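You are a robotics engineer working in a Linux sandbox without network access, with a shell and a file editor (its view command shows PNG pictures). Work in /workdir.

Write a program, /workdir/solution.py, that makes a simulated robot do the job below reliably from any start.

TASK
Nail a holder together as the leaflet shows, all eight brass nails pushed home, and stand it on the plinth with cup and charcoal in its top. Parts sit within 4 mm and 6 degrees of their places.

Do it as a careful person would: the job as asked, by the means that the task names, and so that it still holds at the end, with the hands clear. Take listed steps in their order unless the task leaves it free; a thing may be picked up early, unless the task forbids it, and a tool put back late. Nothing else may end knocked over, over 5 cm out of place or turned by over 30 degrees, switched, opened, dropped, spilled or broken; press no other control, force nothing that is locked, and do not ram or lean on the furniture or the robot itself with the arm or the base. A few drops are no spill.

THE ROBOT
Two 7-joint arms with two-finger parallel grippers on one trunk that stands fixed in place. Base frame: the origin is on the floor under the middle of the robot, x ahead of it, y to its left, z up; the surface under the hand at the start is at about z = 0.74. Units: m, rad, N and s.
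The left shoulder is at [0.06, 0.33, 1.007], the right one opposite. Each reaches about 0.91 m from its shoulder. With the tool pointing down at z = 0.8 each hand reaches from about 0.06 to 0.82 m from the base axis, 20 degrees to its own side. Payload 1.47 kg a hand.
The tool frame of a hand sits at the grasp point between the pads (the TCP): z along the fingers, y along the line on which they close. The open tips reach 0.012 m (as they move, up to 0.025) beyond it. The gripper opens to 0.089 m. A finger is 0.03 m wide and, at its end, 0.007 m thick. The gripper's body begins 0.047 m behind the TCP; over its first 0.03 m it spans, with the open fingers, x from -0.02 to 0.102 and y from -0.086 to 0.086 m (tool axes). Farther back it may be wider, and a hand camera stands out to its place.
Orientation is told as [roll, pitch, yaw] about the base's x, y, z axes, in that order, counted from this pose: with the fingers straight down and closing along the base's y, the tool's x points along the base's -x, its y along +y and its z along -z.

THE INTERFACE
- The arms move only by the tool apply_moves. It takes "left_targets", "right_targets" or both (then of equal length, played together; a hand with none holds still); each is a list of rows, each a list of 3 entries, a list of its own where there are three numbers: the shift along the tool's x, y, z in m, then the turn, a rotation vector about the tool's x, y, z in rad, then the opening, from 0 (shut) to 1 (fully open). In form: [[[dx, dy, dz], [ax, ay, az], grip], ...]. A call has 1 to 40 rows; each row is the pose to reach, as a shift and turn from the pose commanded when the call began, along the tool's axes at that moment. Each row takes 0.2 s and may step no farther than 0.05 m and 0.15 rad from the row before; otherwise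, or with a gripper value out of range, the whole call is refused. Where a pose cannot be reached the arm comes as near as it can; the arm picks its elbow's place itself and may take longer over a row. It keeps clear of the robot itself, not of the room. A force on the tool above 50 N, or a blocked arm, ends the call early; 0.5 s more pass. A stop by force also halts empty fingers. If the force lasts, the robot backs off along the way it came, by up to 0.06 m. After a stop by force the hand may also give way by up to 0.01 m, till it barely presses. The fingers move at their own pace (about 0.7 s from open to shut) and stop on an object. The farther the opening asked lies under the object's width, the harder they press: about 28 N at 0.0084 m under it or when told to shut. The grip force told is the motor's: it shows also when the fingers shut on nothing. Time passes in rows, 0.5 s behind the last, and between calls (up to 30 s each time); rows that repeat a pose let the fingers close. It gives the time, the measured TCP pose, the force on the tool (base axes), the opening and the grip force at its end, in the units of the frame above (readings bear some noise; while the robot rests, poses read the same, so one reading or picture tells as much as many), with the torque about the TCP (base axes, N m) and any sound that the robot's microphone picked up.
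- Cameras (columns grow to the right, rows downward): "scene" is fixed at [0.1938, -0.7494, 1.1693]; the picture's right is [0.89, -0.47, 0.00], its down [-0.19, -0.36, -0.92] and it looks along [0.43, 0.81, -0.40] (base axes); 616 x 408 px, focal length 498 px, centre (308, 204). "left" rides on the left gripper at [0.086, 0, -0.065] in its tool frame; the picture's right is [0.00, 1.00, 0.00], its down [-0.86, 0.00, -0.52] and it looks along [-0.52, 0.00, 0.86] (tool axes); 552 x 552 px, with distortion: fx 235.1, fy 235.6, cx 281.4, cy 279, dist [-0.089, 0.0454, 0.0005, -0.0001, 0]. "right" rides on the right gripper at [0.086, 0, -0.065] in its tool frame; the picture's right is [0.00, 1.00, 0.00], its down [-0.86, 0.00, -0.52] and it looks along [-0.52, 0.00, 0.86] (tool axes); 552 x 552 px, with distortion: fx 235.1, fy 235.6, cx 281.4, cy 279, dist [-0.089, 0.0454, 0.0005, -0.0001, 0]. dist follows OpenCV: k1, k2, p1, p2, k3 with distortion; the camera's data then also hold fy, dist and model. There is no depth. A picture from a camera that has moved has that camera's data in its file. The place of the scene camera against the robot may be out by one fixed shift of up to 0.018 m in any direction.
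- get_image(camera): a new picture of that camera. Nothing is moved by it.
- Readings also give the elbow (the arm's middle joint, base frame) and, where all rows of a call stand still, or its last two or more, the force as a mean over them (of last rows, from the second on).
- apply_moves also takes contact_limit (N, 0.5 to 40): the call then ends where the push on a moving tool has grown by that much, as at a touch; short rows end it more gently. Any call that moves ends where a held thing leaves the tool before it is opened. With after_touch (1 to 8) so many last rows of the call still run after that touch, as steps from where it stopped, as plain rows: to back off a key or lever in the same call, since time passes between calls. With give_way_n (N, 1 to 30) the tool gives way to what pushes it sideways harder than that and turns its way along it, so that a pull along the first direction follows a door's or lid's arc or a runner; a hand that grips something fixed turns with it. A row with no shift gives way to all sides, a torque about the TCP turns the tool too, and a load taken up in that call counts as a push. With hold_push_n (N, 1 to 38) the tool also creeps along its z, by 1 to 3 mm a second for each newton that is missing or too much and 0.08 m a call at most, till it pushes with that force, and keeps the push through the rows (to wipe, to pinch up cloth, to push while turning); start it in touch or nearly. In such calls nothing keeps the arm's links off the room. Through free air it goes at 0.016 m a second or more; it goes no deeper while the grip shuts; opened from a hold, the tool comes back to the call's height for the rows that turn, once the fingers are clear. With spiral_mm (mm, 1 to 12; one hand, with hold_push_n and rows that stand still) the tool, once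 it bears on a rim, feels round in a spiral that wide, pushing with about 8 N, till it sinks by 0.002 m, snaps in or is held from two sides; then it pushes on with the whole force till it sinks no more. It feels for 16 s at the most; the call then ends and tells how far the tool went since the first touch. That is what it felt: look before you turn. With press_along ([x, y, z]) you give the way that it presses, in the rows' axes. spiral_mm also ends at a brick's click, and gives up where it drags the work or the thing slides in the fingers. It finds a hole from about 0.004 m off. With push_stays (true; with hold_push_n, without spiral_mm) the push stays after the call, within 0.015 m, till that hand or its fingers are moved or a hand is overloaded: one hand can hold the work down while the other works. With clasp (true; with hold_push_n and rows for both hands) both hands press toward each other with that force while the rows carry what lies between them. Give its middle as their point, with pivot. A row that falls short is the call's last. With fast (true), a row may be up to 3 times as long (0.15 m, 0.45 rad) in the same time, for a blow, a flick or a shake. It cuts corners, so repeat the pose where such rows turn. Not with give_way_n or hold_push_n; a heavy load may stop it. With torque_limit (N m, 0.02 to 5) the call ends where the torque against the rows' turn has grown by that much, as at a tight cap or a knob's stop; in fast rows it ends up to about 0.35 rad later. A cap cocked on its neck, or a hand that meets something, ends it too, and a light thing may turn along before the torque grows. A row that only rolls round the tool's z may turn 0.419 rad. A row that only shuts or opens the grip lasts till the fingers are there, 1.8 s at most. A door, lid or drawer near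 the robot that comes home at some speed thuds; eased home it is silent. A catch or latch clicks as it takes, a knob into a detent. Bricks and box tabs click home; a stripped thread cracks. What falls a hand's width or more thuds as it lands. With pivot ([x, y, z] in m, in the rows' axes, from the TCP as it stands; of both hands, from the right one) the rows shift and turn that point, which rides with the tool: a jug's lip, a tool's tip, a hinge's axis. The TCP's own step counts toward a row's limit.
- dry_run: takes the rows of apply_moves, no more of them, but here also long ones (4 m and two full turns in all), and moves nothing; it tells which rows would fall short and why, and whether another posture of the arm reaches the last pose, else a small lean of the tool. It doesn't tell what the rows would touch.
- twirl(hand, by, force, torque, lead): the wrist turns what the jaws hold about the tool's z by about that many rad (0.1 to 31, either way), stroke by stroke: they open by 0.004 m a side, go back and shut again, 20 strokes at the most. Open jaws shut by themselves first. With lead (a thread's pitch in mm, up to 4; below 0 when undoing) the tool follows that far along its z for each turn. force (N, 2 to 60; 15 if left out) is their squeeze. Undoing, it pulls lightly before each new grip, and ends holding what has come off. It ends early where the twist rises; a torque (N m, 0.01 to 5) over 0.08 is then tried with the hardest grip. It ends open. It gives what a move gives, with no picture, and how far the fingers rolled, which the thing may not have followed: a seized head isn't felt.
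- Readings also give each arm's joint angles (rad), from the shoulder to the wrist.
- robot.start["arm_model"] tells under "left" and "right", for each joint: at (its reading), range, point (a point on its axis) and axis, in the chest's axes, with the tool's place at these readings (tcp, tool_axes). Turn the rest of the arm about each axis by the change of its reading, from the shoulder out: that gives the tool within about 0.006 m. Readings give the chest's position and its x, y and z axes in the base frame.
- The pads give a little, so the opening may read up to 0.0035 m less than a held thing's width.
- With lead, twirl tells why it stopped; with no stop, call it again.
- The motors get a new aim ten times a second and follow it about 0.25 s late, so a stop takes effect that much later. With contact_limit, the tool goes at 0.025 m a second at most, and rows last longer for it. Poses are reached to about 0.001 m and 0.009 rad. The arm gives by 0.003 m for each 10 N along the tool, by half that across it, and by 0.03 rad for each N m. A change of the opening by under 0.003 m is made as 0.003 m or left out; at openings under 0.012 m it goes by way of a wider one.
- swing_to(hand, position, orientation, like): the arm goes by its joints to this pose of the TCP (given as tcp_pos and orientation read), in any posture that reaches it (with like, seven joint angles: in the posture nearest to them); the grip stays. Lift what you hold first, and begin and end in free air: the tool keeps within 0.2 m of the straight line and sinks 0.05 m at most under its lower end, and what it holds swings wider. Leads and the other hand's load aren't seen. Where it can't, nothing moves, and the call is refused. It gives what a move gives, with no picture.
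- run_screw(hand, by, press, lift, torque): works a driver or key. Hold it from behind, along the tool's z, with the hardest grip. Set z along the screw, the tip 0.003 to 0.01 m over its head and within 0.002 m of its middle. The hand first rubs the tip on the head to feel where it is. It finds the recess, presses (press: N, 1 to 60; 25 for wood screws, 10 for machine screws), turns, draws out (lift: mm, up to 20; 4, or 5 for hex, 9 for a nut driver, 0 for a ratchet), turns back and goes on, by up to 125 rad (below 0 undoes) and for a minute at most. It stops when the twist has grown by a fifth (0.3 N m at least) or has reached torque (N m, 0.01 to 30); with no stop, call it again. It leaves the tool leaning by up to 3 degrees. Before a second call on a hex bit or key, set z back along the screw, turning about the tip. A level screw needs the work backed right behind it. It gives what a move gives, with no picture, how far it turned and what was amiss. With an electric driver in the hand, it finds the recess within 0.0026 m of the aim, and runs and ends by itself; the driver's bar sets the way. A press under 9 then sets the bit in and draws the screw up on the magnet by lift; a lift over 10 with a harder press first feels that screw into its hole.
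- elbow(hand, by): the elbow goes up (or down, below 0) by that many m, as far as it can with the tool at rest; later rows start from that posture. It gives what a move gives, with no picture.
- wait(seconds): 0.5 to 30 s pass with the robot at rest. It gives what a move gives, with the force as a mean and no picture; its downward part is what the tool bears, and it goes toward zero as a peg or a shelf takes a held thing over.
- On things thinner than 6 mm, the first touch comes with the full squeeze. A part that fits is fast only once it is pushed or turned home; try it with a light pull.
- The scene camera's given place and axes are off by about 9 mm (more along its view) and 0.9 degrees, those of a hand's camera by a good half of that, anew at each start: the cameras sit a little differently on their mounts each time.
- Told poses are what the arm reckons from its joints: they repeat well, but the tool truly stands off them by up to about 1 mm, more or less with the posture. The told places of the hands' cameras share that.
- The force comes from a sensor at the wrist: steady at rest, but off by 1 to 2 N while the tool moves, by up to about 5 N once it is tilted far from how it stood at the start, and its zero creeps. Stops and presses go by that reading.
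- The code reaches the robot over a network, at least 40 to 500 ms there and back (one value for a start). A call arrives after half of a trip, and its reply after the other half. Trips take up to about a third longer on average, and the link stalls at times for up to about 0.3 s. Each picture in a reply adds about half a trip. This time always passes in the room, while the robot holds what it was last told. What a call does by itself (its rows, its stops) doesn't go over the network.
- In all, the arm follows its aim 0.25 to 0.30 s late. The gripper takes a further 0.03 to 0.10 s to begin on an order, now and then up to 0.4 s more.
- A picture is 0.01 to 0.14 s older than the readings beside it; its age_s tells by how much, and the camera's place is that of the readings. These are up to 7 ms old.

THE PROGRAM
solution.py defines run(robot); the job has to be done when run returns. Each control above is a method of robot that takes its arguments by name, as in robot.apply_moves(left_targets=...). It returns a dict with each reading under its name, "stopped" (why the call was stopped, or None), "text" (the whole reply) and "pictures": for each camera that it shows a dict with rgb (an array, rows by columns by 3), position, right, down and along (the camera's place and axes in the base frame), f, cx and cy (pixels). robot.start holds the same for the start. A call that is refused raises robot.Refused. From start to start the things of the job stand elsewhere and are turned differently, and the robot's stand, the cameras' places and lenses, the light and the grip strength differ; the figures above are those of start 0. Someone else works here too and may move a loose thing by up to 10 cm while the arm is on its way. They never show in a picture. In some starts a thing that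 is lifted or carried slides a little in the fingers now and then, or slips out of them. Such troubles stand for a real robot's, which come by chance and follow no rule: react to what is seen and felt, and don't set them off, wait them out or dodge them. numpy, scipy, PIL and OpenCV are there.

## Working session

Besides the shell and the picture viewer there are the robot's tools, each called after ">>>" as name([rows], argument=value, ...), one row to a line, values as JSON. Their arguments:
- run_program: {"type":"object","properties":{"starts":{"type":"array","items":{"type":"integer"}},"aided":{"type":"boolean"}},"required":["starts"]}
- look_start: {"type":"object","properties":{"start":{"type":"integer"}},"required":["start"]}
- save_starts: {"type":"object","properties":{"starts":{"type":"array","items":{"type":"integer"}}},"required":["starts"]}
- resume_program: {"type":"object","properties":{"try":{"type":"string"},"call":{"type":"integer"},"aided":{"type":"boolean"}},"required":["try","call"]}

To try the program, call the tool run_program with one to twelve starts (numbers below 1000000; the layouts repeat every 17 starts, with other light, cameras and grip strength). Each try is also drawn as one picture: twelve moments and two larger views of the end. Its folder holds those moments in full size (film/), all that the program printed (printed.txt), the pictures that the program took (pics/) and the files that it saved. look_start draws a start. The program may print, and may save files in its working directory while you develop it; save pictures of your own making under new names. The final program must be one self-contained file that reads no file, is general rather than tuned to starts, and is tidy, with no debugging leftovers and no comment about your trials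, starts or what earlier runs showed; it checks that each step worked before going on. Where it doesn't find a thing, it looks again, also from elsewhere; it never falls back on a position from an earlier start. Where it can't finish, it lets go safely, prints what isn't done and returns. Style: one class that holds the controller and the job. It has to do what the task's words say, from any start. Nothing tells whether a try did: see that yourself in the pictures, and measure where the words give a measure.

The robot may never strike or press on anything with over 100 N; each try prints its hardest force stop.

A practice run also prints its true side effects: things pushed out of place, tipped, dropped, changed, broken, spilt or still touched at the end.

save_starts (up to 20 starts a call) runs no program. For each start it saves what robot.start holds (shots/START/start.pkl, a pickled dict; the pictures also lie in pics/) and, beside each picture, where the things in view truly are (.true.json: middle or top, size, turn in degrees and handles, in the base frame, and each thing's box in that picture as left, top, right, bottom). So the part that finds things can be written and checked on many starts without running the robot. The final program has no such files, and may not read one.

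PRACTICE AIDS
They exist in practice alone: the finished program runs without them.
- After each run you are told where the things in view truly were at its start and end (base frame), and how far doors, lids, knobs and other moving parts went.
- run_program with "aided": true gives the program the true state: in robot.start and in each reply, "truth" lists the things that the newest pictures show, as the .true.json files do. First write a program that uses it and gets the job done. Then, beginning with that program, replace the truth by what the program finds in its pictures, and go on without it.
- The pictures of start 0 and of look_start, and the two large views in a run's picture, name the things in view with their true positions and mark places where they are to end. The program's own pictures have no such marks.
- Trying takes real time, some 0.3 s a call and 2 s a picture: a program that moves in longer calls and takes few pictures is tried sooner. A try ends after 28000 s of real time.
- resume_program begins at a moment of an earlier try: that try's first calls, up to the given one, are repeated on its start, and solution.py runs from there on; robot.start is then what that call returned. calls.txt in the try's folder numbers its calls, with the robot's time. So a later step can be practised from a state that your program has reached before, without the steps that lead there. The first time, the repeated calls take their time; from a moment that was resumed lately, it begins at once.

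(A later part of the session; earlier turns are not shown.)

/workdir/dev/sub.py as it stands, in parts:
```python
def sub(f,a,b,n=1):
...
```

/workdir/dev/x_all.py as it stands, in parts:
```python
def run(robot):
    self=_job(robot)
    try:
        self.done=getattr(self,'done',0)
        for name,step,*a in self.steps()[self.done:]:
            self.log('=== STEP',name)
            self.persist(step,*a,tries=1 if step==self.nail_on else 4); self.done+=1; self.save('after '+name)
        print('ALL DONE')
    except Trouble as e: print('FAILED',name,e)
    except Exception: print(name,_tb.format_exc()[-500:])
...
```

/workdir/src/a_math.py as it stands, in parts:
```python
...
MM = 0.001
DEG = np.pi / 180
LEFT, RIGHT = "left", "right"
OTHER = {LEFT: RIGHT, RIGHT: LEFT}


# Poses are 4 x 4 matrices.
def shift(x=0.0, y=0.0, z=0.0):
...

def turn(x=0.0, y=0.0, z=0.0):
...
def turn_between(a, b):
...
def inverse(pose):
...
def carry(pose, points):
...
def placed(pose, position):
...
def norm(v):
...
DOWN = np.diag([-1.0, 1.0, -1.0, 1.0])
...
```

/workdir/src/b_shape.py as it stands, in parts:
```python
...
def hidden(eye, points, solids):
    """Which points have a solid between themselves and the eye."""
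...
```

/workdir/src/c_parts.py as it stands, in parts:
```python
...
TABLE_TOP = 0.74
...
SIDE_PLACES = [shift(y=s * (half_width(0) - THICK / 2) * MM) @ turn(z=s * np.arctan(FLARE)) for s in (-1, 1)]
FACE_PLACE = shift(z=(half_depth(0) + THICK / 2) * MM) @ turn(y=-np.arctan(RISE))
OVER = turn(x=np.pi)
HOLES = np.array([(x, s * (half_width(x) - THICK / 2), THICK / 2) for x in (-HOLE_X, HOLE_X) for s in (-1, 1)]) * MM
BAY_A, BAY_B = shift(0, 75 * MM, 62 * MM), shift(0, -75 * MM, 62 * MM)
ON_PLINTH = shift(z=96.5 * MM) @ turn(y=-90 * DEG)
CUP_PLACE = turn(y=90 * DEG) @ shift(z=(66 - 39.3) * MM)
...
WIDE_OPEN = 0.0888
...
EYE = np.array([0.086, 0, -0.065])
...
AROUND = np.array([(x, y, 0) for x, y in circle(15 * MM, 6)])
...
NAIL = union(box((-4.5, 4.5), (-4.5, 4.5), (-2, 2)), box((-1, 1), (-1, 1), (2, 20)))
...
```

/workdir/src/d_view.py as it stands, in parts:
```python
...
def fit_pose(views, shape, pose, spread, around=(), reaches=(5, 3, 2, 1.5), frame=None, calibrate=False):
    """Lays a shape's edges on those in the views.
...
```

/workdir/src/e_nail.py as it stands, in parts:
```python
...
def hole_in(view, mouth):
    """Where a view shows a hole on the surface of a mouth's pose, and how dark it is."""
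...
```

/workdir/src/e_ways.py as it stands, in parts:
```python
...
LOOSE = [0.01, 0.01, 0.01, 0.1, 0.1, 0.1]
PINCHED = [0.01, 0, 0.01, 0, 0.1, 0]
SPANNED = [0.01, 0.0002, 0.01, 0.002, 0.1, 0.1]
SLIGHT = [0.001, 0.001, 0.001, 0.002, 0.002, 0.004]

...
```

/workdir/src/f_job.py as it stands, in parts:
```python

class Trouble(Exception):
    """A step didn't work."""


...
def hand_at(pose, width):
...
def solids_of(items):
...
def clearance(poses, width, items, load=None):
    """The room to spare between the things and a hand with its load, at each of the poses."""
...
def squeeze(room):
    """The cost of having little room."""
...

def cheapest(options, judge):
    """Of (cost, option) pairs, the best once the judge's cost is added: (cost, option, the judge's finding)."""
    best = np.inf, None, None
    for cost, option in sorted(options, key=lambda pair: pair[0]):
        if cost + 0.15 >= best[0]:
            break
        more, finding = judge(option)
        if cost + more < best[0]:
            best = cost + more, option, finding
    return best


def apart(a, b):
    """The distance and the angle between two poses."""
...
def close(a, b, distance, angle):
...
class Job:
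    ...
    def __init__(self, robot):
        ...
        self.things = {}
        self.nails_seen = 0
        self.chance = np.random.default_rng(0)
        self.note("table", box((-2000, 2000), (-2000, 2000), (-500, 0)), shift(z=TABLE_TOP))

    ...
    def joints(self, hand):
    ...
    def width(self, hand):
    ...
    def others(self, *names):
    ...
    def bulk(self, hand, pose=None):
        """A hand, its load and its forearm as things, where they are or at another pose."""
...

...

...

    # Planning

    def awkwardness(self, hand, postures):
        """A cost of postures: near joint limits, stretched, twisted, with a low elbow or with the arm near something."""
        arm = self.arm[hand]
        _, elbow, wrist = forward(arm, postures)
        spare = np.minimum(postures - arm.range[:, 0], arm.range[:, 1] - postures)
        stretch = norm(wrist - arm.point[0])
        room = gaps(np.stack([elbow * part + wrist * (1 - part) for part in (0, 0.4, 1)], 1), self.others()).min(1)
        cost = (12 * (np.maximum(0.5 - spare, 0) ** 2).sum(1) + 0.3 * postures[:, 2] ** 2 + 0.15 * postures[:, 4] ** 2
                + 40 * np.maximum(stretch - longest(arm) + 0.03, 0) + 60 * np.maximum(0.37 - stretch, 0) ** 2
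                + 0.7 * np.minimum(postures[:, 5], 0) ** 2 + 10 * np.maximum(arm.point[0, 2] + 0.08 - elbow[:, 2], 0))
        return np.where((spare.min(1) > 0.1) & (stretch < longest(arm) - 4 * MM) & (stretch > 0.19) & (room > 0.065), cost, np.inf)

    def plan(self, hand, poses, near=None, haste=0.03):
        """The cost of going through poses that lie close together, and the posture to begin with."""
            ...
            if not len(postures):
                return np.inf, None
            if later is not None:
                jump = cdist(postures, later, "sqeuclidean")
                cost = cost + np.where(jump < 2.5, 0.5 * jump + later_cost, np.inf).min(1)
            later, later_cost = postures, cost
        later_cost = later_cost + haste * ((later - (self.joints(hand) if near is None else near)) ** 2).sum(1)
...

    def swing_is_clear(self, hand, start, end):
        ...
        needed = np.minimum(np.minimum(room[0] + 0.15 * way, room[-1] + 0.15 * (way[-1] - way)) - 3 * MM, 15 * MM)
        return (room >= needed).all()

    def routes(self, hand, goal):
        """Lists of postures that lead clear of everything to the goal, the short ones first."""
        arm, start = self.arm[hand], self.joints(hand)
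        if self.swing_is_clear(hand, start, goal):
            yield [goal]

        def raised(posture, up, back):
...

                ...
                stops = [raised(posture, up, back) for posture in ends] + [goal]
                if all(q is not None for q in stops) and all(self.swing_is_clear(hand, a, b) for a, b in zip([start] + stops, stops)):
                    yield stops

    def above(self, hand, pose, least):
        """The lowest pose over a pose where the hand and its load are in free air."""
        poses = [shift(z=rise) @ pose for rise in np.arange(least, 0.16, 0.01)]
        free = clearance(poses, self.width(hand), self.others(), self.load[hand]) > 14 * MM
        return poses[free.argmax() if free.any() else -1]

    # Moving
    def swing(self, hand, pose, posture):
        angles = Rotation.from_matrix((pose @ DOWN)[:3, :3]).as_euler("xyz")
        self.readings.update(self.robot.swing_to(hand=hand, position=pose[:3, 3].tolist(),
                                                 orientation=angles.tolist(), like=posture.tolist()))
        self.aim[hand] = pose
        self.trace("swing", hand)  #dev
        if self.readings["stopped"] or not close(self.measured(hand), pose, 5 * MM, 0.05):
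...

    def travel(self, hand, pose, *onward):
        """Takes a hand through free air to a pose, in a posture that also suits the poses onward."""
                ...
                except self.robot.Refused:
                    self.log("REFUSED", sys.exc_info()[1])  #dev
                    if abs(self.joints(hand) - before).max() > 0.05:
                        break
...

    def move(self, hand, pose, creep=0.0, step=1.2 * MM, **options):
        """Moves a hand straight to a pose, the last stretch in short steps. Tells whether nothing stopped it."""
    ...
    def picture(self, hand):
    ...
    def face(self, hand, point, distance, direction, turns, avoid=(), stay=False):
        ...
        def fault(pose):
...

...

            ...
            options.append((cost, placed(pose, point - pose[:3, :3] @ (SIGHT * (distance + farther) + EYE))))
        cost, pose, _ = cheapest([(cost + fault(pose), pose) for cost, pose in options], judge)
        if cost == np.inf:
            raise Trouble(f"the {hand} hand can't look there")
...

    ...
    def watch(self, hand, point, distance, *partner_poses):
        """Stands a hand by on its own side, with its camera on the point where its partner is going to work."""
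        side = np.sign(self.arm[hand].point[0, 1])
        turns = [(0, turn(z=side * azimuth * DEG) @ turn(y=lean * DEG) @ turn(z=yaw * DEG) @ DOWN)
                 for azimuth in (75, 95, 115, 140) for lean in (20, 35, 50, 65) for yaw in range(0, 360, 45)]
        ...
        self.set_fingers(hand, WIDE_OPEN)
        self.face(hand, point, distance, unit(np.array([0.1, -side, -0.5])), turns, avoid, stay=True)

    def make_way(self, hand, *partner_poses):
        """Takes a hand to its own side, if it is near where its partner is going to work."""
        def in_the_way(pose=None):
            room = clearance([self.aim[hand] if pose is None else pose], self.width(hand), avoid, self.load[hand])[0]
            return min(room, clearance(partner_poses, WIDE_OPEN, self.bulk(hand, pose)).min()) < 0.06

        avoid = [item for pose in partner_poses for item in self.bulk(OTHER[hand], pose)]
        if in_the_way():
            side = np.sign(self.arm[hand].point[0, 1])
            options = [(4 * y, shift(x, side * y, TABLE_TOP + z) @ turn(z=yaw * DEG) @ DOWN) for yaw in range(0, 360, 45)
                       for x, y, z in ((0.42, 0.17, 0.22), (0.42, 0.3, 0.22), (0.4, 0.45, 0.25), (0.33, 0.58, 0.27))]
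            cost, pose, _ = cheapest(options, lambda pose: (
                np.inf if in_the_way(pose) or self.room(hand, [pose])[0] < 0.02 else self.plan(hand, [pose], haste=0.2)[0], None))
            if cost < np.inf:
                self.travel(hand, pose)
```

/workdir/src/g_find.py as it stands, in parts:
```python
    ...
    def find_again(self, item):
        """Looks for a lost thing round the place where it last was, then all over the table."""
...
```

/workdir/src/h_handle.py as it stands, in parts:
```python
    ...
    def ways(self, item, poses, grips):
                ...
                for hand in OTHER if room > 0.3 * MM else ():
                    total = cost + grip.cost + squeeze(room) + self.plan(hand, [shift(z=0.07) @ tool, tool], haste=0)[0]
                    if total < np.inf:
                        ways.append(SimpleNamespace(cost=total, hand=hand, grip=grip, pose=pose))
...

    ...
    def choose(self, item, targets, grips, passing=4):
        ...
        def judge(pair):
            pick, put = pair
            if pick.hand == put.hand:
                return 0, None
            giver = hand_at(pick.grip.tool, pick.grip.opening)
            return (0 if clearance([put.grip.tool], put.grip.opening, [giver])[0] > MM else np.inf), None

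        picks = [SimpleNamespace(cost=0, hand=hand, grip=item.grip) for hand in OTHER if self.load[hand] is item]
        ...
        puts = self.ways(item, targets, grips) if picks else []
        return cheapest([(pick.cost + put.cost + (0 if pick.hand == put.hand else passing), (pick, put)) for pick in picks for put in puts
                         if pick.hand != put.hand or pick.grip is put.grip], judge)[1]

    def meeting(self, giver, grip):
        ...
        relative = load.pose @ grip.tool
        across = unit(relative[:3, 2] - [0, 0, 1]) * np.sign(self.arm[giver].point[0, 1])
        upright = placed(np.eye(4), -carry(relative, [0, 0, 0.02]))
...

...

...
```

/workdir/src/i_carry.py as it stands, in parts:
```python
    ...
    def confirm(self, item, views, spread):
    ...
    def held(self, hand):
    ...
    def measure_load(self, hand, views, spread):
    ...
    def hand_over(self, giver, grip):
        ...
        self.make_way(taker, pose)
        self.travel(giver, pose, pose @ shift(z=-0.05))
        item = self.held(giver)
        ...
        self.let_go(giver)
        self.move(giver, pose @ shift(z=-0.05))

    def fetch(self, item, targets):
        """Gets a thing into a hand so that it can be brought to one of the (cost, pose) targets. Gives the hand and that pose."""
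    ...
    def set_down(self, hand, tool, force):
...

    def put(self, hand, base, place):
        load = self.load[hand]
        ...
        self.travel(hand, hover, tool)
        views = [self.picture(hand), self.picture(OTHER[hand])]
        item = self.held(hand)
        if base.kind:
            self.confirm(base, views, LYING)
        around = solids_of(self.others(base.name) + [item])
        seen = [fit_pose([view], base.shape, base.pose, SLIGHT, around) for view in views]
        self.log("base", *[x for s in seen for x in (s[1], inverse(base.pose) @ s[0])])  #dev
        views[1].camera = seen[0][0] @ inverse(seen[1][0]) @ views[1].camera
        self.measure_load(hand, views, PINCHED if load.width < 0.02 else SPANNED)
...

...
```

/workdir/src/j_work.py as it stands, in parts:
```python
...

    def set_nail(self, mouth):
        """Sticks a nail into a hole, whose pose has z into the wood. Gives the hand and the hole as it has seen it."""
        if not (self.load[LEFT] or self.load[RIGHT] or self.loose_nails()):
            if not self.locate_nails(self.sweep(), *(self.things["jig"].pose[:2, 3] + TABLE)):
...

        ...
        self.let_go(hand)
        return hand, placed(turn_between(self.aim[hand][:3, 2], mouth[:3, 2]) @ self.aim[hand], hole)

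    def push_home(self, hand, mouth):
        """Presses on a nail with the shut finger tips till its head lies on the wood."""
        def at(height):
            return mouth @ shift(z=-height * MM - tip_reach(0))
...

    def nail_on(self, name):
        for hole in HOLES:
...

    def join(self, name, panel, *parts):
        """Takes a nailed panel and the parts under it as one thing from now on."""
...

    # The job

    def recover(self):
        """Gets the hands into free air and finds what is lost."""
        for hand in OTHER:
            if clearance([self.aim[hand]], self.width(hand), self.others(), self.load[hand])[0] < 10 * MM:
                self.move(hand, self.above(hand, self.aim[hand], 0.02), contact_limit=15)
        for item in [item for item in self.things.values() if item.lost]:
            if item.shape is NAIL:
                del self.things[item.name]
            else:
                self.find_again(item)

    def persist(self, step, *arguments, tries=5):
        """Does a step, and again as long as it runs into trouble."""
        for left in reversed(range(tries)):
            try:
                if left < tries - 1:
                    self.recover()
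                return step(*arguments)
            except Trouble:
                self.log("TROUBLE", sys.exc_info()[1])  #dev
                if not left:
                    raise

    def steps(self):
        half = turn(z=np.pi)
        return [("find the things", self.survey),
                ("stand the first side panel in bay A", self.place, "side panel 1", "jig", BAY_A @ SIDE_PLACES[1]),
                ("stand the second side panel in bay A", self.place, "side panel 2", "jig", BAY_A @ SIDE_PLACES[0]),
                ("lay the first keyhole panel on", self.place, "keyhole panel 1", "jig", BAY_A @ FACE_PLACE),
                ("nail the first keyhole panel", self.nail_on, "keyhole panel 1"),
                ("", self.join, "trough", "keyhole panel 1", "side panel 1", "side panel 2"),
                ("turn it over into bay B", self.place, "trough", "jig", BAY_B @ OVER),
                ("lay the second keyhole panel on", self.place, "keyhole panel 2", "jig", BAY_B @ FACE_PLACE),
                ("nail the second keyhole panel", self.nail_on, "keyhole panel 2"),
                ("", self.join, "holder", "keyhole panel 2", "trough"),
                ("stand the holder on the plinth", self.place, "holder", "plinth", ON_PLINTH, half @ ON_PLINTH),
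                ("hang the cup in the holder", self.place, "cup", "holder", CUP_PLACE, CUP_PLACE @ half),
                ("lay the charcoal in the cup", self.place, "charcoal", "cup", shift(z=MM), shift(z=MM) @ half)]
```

```bash
cd /workdir && grep -h -E -B2 -A5 "in hand" runs/013_start[07]/log.txt runs/012_start1/log.txt | grep -v "pic " | cut -c1-200
```

```text
#106 227s hole [-0.6019 -0.294 -0.0365] 0.3431 [-0.499 0.005 -0.0311] 0.0782
#106 227s refit nail 4 0.734 <[530.6 160.2 863.5] [-177.6 -0.6 -90.5]> by [-0.1529 -0.1566 0.6201] [-0.2557 1.0943 -0.0217]
#106 227s in hand <[0.3 0.2 20.9] [-1.1 0.3 90]>
#107 229s   . move l <[528.3 160.5 880.6] [-0.1 4.7 179.4]> e [-0.3 0.1 0.1] F [0 0.3 -0.1] w 8.8 27.8
#108 233s   . move l <[529.2 160.1 871.3] [-0.1 4.7 179.5]> e [0 -0.3 0.8] F [0.2 0.2 0.4] w 8.8 28.2
#109 237s   . move l <[530.2 159.7 862] [-0.1 4.9 179.5]> e [0.1 -0.7 5.5] F [-2.2 1 8.8] w 8.8 27.5
#109 237s pushed to [0.6843 -0.5697 13.524] [-2.2 1 8.8]
#110 239s   . move l <[529.8 159.8 861.8] [-0.1 4.9 179.4]> e [-0.3 -0.6 5.3] F [-0.3 0.5 -0.3] w 15.7 0.1
--
#142 304s hole [-1.0041 -0.59 -0.0606] 0.3633 [-0.9145 -1.5909 -0.0518] 0.0719
#142 304s refit nail 5 0.6222 <[533.4 228.1 866.5] [-179.1 -0.6 -90.6]> by [1.513 -0.3333 3.8731] [-0.0528 2.5481 -0.0278]
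#142 304s in hand <[2.1 0.4 17.5] [-2.5 0.1 90]>
#143 306s   . move l <[526.9 228 877.3] [0.1 6.3 179.3]> e [0 0.2 0.7] F [-0.1 0.2 -0.5] w 8.8 27.3
#144 310s   . move l <[527.4 227.9 867.6] [0.1 6.3 179.4]> e [-0.1 0.1 1] F [0 0.2 0.6] w 8.8 27.7
#145 315s   . move l <[528.3 227.2 860.2] [0.2 6.2 179.3]> e [-0.1 -0.5 7.5] F [-6.1 1.9 13.3] w 8.8 27.5
#145 315s pushed to [0.6268 -0.4264 11.4711] [-6.1 1.9 13.3]
#146 316s   . move l <[529.1 226.9 860.6] [0.1 6.1 179.3]> e [0.7 -0.8 7.9] F [-0.2 0.2 0.5] w 16.4 0
--
#179 387s hole [-0.6935 0.507 -0.0447] 0.3487 [-1.2893 0.8129 -0.0828] 0.0349
#179 387s refit nail 6 0.8569 <[631.2 150.8 870.3] [-179.4 -0.4 -90.5]> by [0.6433 -0.1139 1.18] [-0.175 2.7876 -0.02]
#179 387s in hand <[0.8 0.1 20.3] [-2.8 0.2 90]>
#180 389s   . move l <[626.8 151.7 885.9] [-0.1 6.5 179.6]> e [-0.3 -0.2 -0] F [-0.1 0.6 -0.9] w 8.8 28.4
#181 392s   . move l <[627.5 151.7 876.6] [0 6.5 179.6]> e [-0.2 -0.2 0.6] F [-0.3 0.2 0.6] w 8.8 28.3
#182 397s   . move l <[629.3 151.5 867.3] [0.1 6.8 179.6]> e [0.7 -0.4 5.3] F [-1.7 0.8 8] w 8.8 28.3
#182 397s pushed to [0.4215 -1.2442 13.726] [-1.7 0.8 8]
#183 399s   . move l <[629.2 151.6 867.5] [0.1 6.7 179.6]> e [0.6 -0.3 5.5] F [0.1 0.3 -0.5] w 15.7 0
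--
#227 501s hole [-1.8851 1.1189 -0.1208] 0.3872 [-1.6885 0.8169 -0.1076] 0.1001
#227 501s refit nail 3 0.6256 <[632.2 235.3 870.1] [179.6 -0.5 -90.5]> by [0.5467 -0.3846 1.0134] [-0.0244 3.86 -0.0306]
#227 501s in hand <[0.6 0.4 20.6] [-3.9 0.1 90]>
#228 503s   . move l <[626.1 236.8 886.1] [-0.1 7.4 179.5]> e [-0.5 -0.1 0.1] F [-0.1 0.5 -0.7] w 8.8 28.1
#229 507s   . move l <[627.2 236.9 877.2] [-0.1 7.4 179.5]> e [0 0.1 1.2] F [-0.3 0.4 0.9] w 8.8 27.8
#230 512s   . move l <[629.3 236 868.9] [0 7.7 179.5]> e [1.3 -0.8 6.9] F [-2.6 0.4 9.5] w 8.8 28
#230 512s pushed to [0.7663 -1.7835 12.1952] [-2.6 0.4 9.5]
#231 514s   . move l <[629.1 236.1 868.7] [0 7.7 179.5]> e [1.1 -0.7 6.7] F [0 0.3 -0.6] w 15.7 0.1
--
#104 241s hole [-1.2966 0.2043 -0.0848] 0.2266 [0.5 0.2984 0.031] 0.1026
#104 241s refit nail 5 0.752 <[430.7 61.6 863.3] [170.7 0.3 89.8]> by [-1.084 0.3628 1.1002] [-0.1244 -5.5926 0.0099]
#104 241s in hand <[0.9 0.4 20.6] [-5.6 -0.1 90]>
#105 243s   . move l <[431.6 60.8 879.6] [-0.1 2 -0.3]> e [-0.6 -0.4 -0.4] F [-0.1 -0.4 0.3] w 8.7 28
#106 248s   . move l <[432.8 61.2 870.3] [-0.1 2 -0.3]> e [-0 0.1 0.3] F [-0.6 -0.2 0.6] w 8.7 28.2 stopped in row 16 (left hand): CONTACT
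#107 252s   . move l <[433.9 60.6 862.1] [-0.2 2 -0.3]> e [0.2 -0.5 6] F [-4.3 1 13.2] w 8.7 28.2
#107 252s pushed to [-0.5268 0.5424 12.9743] [-4.3 1 13.2]
#108 254s   . move l <[433.7 60.7 862] [-0.1 1.9 -0.2]> e [-0 -0.4 5.9] F [0 -0.1 0.5] w 15.6 0.1
--
#112 252s holes [-0.1995 -0.1001 -0.0124] 0.4075 [-0.3984 -1.1003 -0.0248] 0.0956
#112 252s refit nail 7 0.747 <[531.7 211.5 863.2] [-176.7 -0.1 -90]> by [0.3267 0.1749 0.6445] [-0.2374 0.1222 -0.014]
#112 252s in hand <[0.5 -0.2 21.3] [-0.1 0.2 90]> [([0.532, 0.211, 0.855], 93.0, 3, [0.844, 0.866])]
#113 254s   . move l <[530.5 211.3 879.9] [-0.1 3.4 179.9]> e [0.8 0.2 0.2] F [0.2 0.2 -0.4] w 8.9 27.4
#113 254s depth -4 [0.8 -0.2 -4.05] [0.2 0.2 -0.4]
#114 256s   . move l <[528.8 211 878.6] [-0.1 3.4 179.9]> e [-0.2 0.1 0.4] F [0.6 -0.3 -0.1] w 8.9 28
#114 256s depth -2.5 [-0.98 0.09 -2.86] [0.6 -0.3 -0.1]
#115 257s   . move l <[530.7 211.1 876.7] [-0.1 3.4 -180]> e [0.7 0.1 -0.2] F [0.5 0.2 -0.5] w 8.9 28.1
```

```bash
cd /workdir && cat dev/sub.py && python3 - <<'EOF'
exec(open('/workdir/dev/sub.py').read())
f='src/f_job.py'
sub(f,'''def cheapest(options, judge):
    """Of (cost, option) pairs, the best once the judge's cost is added: (cost, option, the judge's finding)."""
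    best = np.inf, None, None
    for cost, option in sorted(options, key=lambda pair: pair[0]):
        if cost + 0.15 >= best[0]:
            break
        more, finding = judge(option)
        if cost + more < best[0]:
            best = cost + more, option, finding
    return best


''','')
sub(f,'''        self.chance = np.random.default_rng(0)
''','''        self.chance, self.variety = np.random.default_rng(0), 0
''')
sub(f,'''    # Planning

''','''    # Planning

    def cheapest(self, options, judge):
        """Of (cost, option) pairs, the best option once the judge's cost is added. After trouble, chance has a say."""
        best, least = None, np.inf
        costs = np.array([cost for cost, _ in options]) + self.chance.uniform(0, self.variety, len(options))
        for i in np.argsort(costs):
            if costs[i] + 0.15 >= least:
                break
            cost = costs[i] + judge(options[i][1])
            if cost < least:
                best, least = options[i][1], cost
        return best

''')
sub(f,'''        return (room >= needed).all()
''','''        path = poses[:, :3, 3]
        stray = cdist(path, np.linspace(path[0], path[-1])).min(1).max()
        return (room >= needed).all() and stray < 0.19 and path[:, 2].min() > path[[0, -1], 2].min() - 0.045
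''')
sub(f,'''                    yield stops

''','''                    yield stops
        for _ in range(150):
            stops = [raised(q, *self.chance.uniform((0.03, -0.05), (0.2, 0.15))) for q in (start, (start + goal) / 2, goal)]
            stops = [q + self.chance.normal(0, scatter, 7) for q, scatter in zip(stops, (0.1, 0.35, 0.1)) if q is not None] + [goal]
            if self.awkwardness(hand, np.array(stops)).max() < np.inf and all(map(clear, [start] + stops, stops)):
                yield stops

''')
sub(f,'''        arm, start = self.arm[hand], self.joints(hand)
        if self.swing_is_clear(hand, start, goal):''','''        arm, start, clear = self.arm[hand], self.joints(hand), functools.partial(self.swing_is_clear, hand)
        if clear(start, goal):''')
sub(f,'''all(self.swing_is_clear(hand, a, b) for a, b in zip([start] + stops, stops))''','''all(map(clear, [start] + stops, stops))''')
sub(f,'''        angles = Rotation.from_matrix((pose @ DOWN)[:3, :3]).as_euler("xyz")
        self.readings.update(self.robot.swing_to(hand=hand, position=pose[:3, 3].tolist(),
                                                 orientation=angles.tolist(), like=posture.tolist()))
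        self.aim[hand] = pose
''','''        """Goes to a pose by the joints. A short way that is too near to things for that is taken straight."""
        angles = Rotation.from_matrix((pose @ DOWN)[:3, :3]).as_euler("xyz")
        try:
            self.readings.update(self.robot.swing_to(hand=hand, position=pose[:3, 3].tolist(),
                                                     orientation=angles.tolist(), like=posture.tolist()))
        except self.robot.Refused:
            self.log("refused", sys.exc_info()[1], pose @ DOWN, abs(posture - self.joints(hand)).max())  #dev
            if abs(posture - self.joints(hand)).max() > 0.55:
                raise
            self.move(hand, pose, contact_limit=10)
        self.aim[hand] = pose
''')
sub(f,'''                    self.log("REFUSED", sys.exc_info()[1])  #dev
''','')
sub(f,'''                return np.inf, None
            return self.plan(hand, [pose])[0] + 3 * hidden(carry(pose, EYE), point + AROUND, screens).mean(), None
''','''                return np.inf
            return self.plan(hand, [pose])[0] + 3 * hidden(carry(pose, EYE), point + AROUND, screens).mean()
''')
sub(f,'''        cost, pose, _ = cheapest([(cost + fault(pose), pose) for cost, pose in options], judge)
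        if cost == np.inf:''','''        pose = self.cheapest([(cost + fault(pose), pose) for cost, pose in options], judge)
        if pose is None:''')
s=open(f).read(); i=s.index('    def make_way(')
s=s[:i]+'''    def make_way(self, hand, *partner_poses):
        """Takes a hand to its own side of where its partner is going to work, unless it is there."""
        def in_the_way(pose, bulk):
            room = min(clearance([pose], self.width(hand), avoid, self.load[hand])[0], clearance(partner_poses, WIDE_OPEN, bulk).min())
            return room < 0.06 or SIDE[hand] * (pose[1, 3] - partner_poses[0][1, 3]) < 0.05

        def judge(pose):
            free = self.room(hand, [pose])[0] > 0.03 and not in_the_way(pose, self.bulk(hand, pose))
            return self.plan(hand, [pose], haste=0.2)[0] if free else np.inf

        avoid = [item for pose in partner_poses for item in self.bulk(OTHER[hand], pose)]
        if in_the_way(self.aim[hand], self.bulk(hand)):
            places = (0.42, 0.17, 0.22), (0.42, 0.3, 0.22), (0.4, 0.45, 0.25), (0.33, 0.58, 0.27), (0.25, 0.72, 0.36)
            pose = self.cheapest([(4 * y, shift(x, SIDE[hand] * y, TABLE_TOP + z) @ turn(z=yaw * DEG) @ DOWN)
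                                  for yaw in range(0, 360, 45) for x, y, z in places], judge)
            if pose is not None:
                self.travel(hand, pose)
'''
s=s.replace("        side = np.sign(self.arm[hand].point[0, 1])\n        turns = [(0, turn(z=side * azimuth","        turns = [(0, turn(z=SIDE[hand] * azimuth").replace("[0.1, -side, -0.5]","[0.1, -SIDE[hand], -0.5]")
open(f,'w').write(s)
sub('src/a_math.py','''OTHER = {LEFT: RIGHT, RIGHT: LEFT}
''','''OTHER = {LEFT: RIGHT, RIGHT: LEFT}
SIDE = {LEFT: 1, RIGHT: -1}
''')
f='src/h_handle.py'
sub(f,'''                    total = cost + grip.cost + squeeze(room) + self.plan(hand, [shift(z=0.07) @ tool, tool], haste=0)[0]
''','''                    crossing = 7 * max(-SIDE[hand] * tool[1, 3] - 0.05, 0)
                    total = cost + grip.cost + squeeze(room) + crossing + self.plan(hand, [shift(z=0.07) @ tool, tool], haste=0)[0]
''')
sub(f,'''            if pick.hand == put.hand:
                return 0, None
            giver = hand_at(pick.grip.tool, pick.grip.opening)
            return (0 if clearance([put.grip.tool], put.grip.opening, [giver])[0] > MM else np.inf), None
''','''            giver = hand_at(pick.grip.tool, pick.grip.opening)
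            return 0 if pick.hand == put.hand or clearance([put.grip.tool], put.grip.opening, [giver])[0] > MM else np.inf
''')
sub(f,'''        return cheapest([(pick.cost + put.cost + (0 if pick.hand == put.hand else passing), (pick, put)) for pick in picks for put in puts
                         if pick.hand != put.hand or pick.grip is put.grip], judge)[1]
''','''        return self.cheapest([(pick.cost + put.cost + (0 if pick.hand == put.hand else passing), (pick, put))
                              for pick in picks for put in puts if pick.hand != put.hand or pick.grip is put.grip], judge)
''')
sub(f,'np.sign(self.arm[giver].point[0, 1])','SIDE[giver]')
sub(f,'''                return np.inf, None
            return self.plan(giver, [pose, pose @ shift(z=-0.05)], haste=0.01)[0] + self.plan(taker, taking, haste=0.01)[0] - 1, None

        cost, pose, _ = cheapest(options, judge)
        if cost == np.inf:''','''                return np.inf
            return self.plan(giver, [pose, pose @ shift(z=-0.07)], haste=0.01)[0] + self.plan(taker, taking, haste=0.01)[0] - 1

        pose = self.cheapest(options, judge)
        if pose is None:''')
f='src/i_carry.py'
sub(f,'self.travel(giver, pose, pose @ shift(z=-0.05))','self.travel(giver, pose, pose @ shift(z=-0.07))')
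sub(f,'self.move(giver, pose @ shift(z=-0.05))','self.move(giver, pose @ shift(z=-0.07))')
s=open(f).read(); i=s.index('    def put(')
s=s[:i]+'''    def pictures(self, hand, base):
        """Views from both hands, made to agree on a base, and where the first hand sees that base."""
        views = [self.picture(hand), self.picture(OTHER[hand])]
        around = solids_of(self.others(base.name, "table") + [self.held(h) for h in OTHER if self.load[h]])
        fits = [fit_pose([view], base.shape, base.pose, SLIGHT, around, (10, 7, 5, 3, 2, 1.5)) for view in views]
        self.log("base", base.name, *[x for s in fits for x in (s[1], inverse(base.pose) @ s[0])])  #dev
        if base.kind and max(fits[0][1], fits[1][1]) < 0.45:
            base.lost = True
            raise Trouble(f"the {base.name} isn't where it was")
        own, other = [pose if agreement > 0.45 else base.pose for pose, agreement, _ in fits]
        views[1].camera = own @ inverse(other) @ views[1].camera
        return views, own

    def place(self, name, base, *places):
        """Brings a thing to any of its places on a base."""
        base = self.things[base]
        hand, target = self.fetch(self.things.get(name) or self.load[LEFT] or self.load[RIGHT], [(0, base.pose @ place) for place in places])
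        load, place = self.load[hand], inverse(base.pose) @ target
        tool = target @ inverse(load.pose)
        hover = self.above(hand, tool, 0.02)
        self.watch(OTHER[hand], (target[:3, 3] + (hover @ load.pose)[:3, 3]) / 2, 0.12 + load.size, hover, tool)
        self.travel(hand, hover, tool)
        views, seen = self.pictures(hand, base)
        self.measure_load(hand, views, PINCHED if load.width < 0.02 else SPANNED)
        tool = seen @ place @ inverse(load.pose)
        self.move(hand, placed(tool, np.r_[tool[:2, 3], hover[2, 3] - 5 * MM]))
        item = self.set_down(hand, tool, 12)
        views, seen = self.pictures(hand, base)
        pose, agreement, _ = fit_pose(views, item.shape, seen @ place, SEATED, solids_of(self.others(name, "table")), (4, 3, 2, 1.5))
        self.log("sits", name, agreement, inverse(seen @ place) @ pose)  #dev
        item.pose = pose
        if agreement < 0.6:
            self.confirm(item, views, LOOSE)
        if not close(item.pose, seen @ place, 3 * MM, 4 * DEG):
            raise Trouble(f"the {name} doesn't sit in its place")
'''
open(f,'w').write(s)
sub('src/e_ways.py','SLIGHT = [0.001, 0.001, 0.001, 0.002, 0.002, 0.004]','SLIGHT = [0.003, 0.003, 0.003, 0.003, 0.003, 0.006]\nSEATED = [0.002, 0.002, 0.002, 0.02, 0.02, 0.02]')
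f='src/j_work.py'
sub(f,'''    def set_nail(self, mouth):
        """Sticks a nail into a hole, whose pose has z into the wood. Gives the hand and the hole as it has seen it."""
''','''    def set_nail(self, name, hole):
        """Sticks a nail through a hole of a keyhole panel into the side panel under it."""
        panel = self.things[name]
        mouth = panel.pose @ shift(*hole) @ OVER
''')
sub(f,'''        views = [self.picture(hand), self.picture(OTHER[hand])]
        (hole, darkness), (other, more) = [hole_in(view, mouth) for view in views]
        self.log("hole", (hole - mouth[:3, 3]) / MM, darkness, (other - mouth[:3, 3]) / MM, more)  #dev
        if darkness < 0.05:
            raise Trouble("a nail hole isn't to be seen")
        views[1].camera, mouth = shift(*hole - other) @ views[1].camera, placed(mouth, hole)
        self.measure_load(hand, views, [0.01, 0.002, 0.01, 0.02, 0.2, 0])
''','''        views, _ = self.pictures(hand, self.things["jig"])
        self.confirm(panel, views, SEATED)
        mouth = placed(mouth, carry(panel.pose, hole))
        (own, darkness), (other, more) = [hole_in(view, mouth) for view in views]
        self.log("hole", (own - mouth[:3, 3]) / MM, darkness, (other - mouth[:3, 3]) / MM, more)  #dev
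        if darkness < 0.05:
            raise Trouble("a nail hole isn't to be seen")
        if norm(own - other) < 2 * MM:
            views[1].camera = shift(*own - other) @ views[1].camera
        mouth = placed(mouth, own)
        self.measure_load(hand, views, [0.01, 0.002, 0.01, 0.01, 0.02, 0])
''')
sub(f,'''        return hand, placed(turn_between(self.aim[hand][:3, 2], mouth[:3, 2]) @ self.aim[hand], hole)

    def push_home(self, hand, mouth):
        """Presses on a nail with the shut finger tips till its head lies on the wood."""
''','''        self.standing = hand, placed(turn_between(self.aim[hand][:3, 2], mouth[:3, 2]) @ self.aim[hand], own)

    def push_home(self):
        """Presses on the standing nail with the shut finger tips till its head lies on the wood."""
        hand, mouth = self.standing

''')
s=open(f).read(); i=s.index('    def nail_on('); j=s.index('    def join(')
s=s[:i]+s[j:]; i=s.index('    # The job')
s=s[:i]+'''    # The job

    def recover(self):
        """Gets the hands into free air on their own sides, and finds what is lost."""
        for hand in OTHER:
            if clearance([self.aim[hand]], self.width(hand), self.others(), self.load[hand])[0] < 10 * MM:
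                self.move(hand, self.above(hand, self.aim[hand], 0.02), contact_limit=15)
        for hand in (LEFT, RIGHT, LEFT):
            with contextlib.suppress(Trouble):
                self.make_way(hand, shift(0.45, 0, TABLE_TOP + 0.15) @ DOWN)
        for item in [item for item in self.things.values() if item.lost]:
            if item.shape is NAIL:
                del self.things[item.name]
            else:
                self.find_again(item)

    def persist(self, step, *arguments):
        """Does a step, and again with more variety as long as it runs into trouble."""
        for self.variety in range(TRIES):
            try:
                if self.variety:
                    self.recover()
                return step(*arguments)
            except Trouble:
                self.log("TROUBLE", sys.exc_info()[1])  #dev
                if self.variety == TRIES - 1:
                    raise

    def steps(self):
        def nailing(panel):
            return [step for number, hole in enumerate(HOLES, 1) for step in (
                (f"set nail {number} in {panel}", self.set_nail, panel, hole), (f"push nail {number} of {panel} home", self.push_home))]

        half = turn(z=np.pi)
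        return [("find the things", self.survey),
                ("stand side panel 1 in bay A", self.place, "side panel 1", "jig", BAY_A @ SIDE_PLACES[1]),
                ("stand side panel 2 in bay A", self.place, "side panel 2", "jig", BAY_A @ SIDE_PLACES[0]),
                ("lay keyhole panel 1 on", self.place, "keyhole panel 1", "jig", BAY_A @ FACE_PLACE),
                *nailing("keyhole panel 1"),
                ("", self.join, "trough", "keyhole panel 1", "side panel 1", "side panel 2"),
                ("turn it over into bay B", self.place, "trough", "jig", BAY_B @ OVER),
                ("lay keyhole panel 2 on", self.place, "keyhole panel 2", "jig", BAY_B @ FACE_PLACE),
                *nailing("keyhole panel 2"),
                ("", self.join, "holder", "keyhole panel 2", "trough"),
                ("stand the holder on the plinth", self.place, "holder", "plinth", ON_PLINTH, half @ ON_PLINTH),
                ("hang the cup in the holder", self.place, "cup", "holder", CUP_PLACE, CUP_PLACE @ half),
                ("lay the charcoal in the cup", self.place, "charcoal", "cup", shift(z=MM), shift(z=MM) @ half)]
'''
open(f,'w').write(s)
sub('src/f_job.py','''class Trouble(Exception):''','''TRIES = 5


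class Trouble(Exception):''')
sub('src/f_job.py','''        self.nails_seen = 0
''','''        self.nails_seen, self.standing = 0, None
''')
sub('dev/x_all.py',",tries=1 if step==self.nail_on else 4","")
EOF
python3 dev/build.py dev/x_all.py; grep STATE runs/013_start0/log.txt
```

```text
def sub(f,a,b,n=1):
    f='/workdir/'+f; s=open(f).read(); assert a in s,(f,a); assert n==0 or s.count(a)==1,('many',f,a); open(f,'w').write(s.replace(a,b))
built 1714
#25 41s === STATE 25 after find the things
#43 105s === STATE 43 after stand the first side panel in bay A
#62 141s === STATE 62 after stand the second side panel in bay A
#80 171s === STATE 80 after lay the first keyhole panel on
#116 250s === STATE 116 nailed
#152 327s === STATE 152 nailed
#189 411s === STATE 189 nailed
#237 525s === STATE 237 nailed
#237 525s === STATE 237 after nail the first keyhole panel
#237 525s === STATE 237 after 
```

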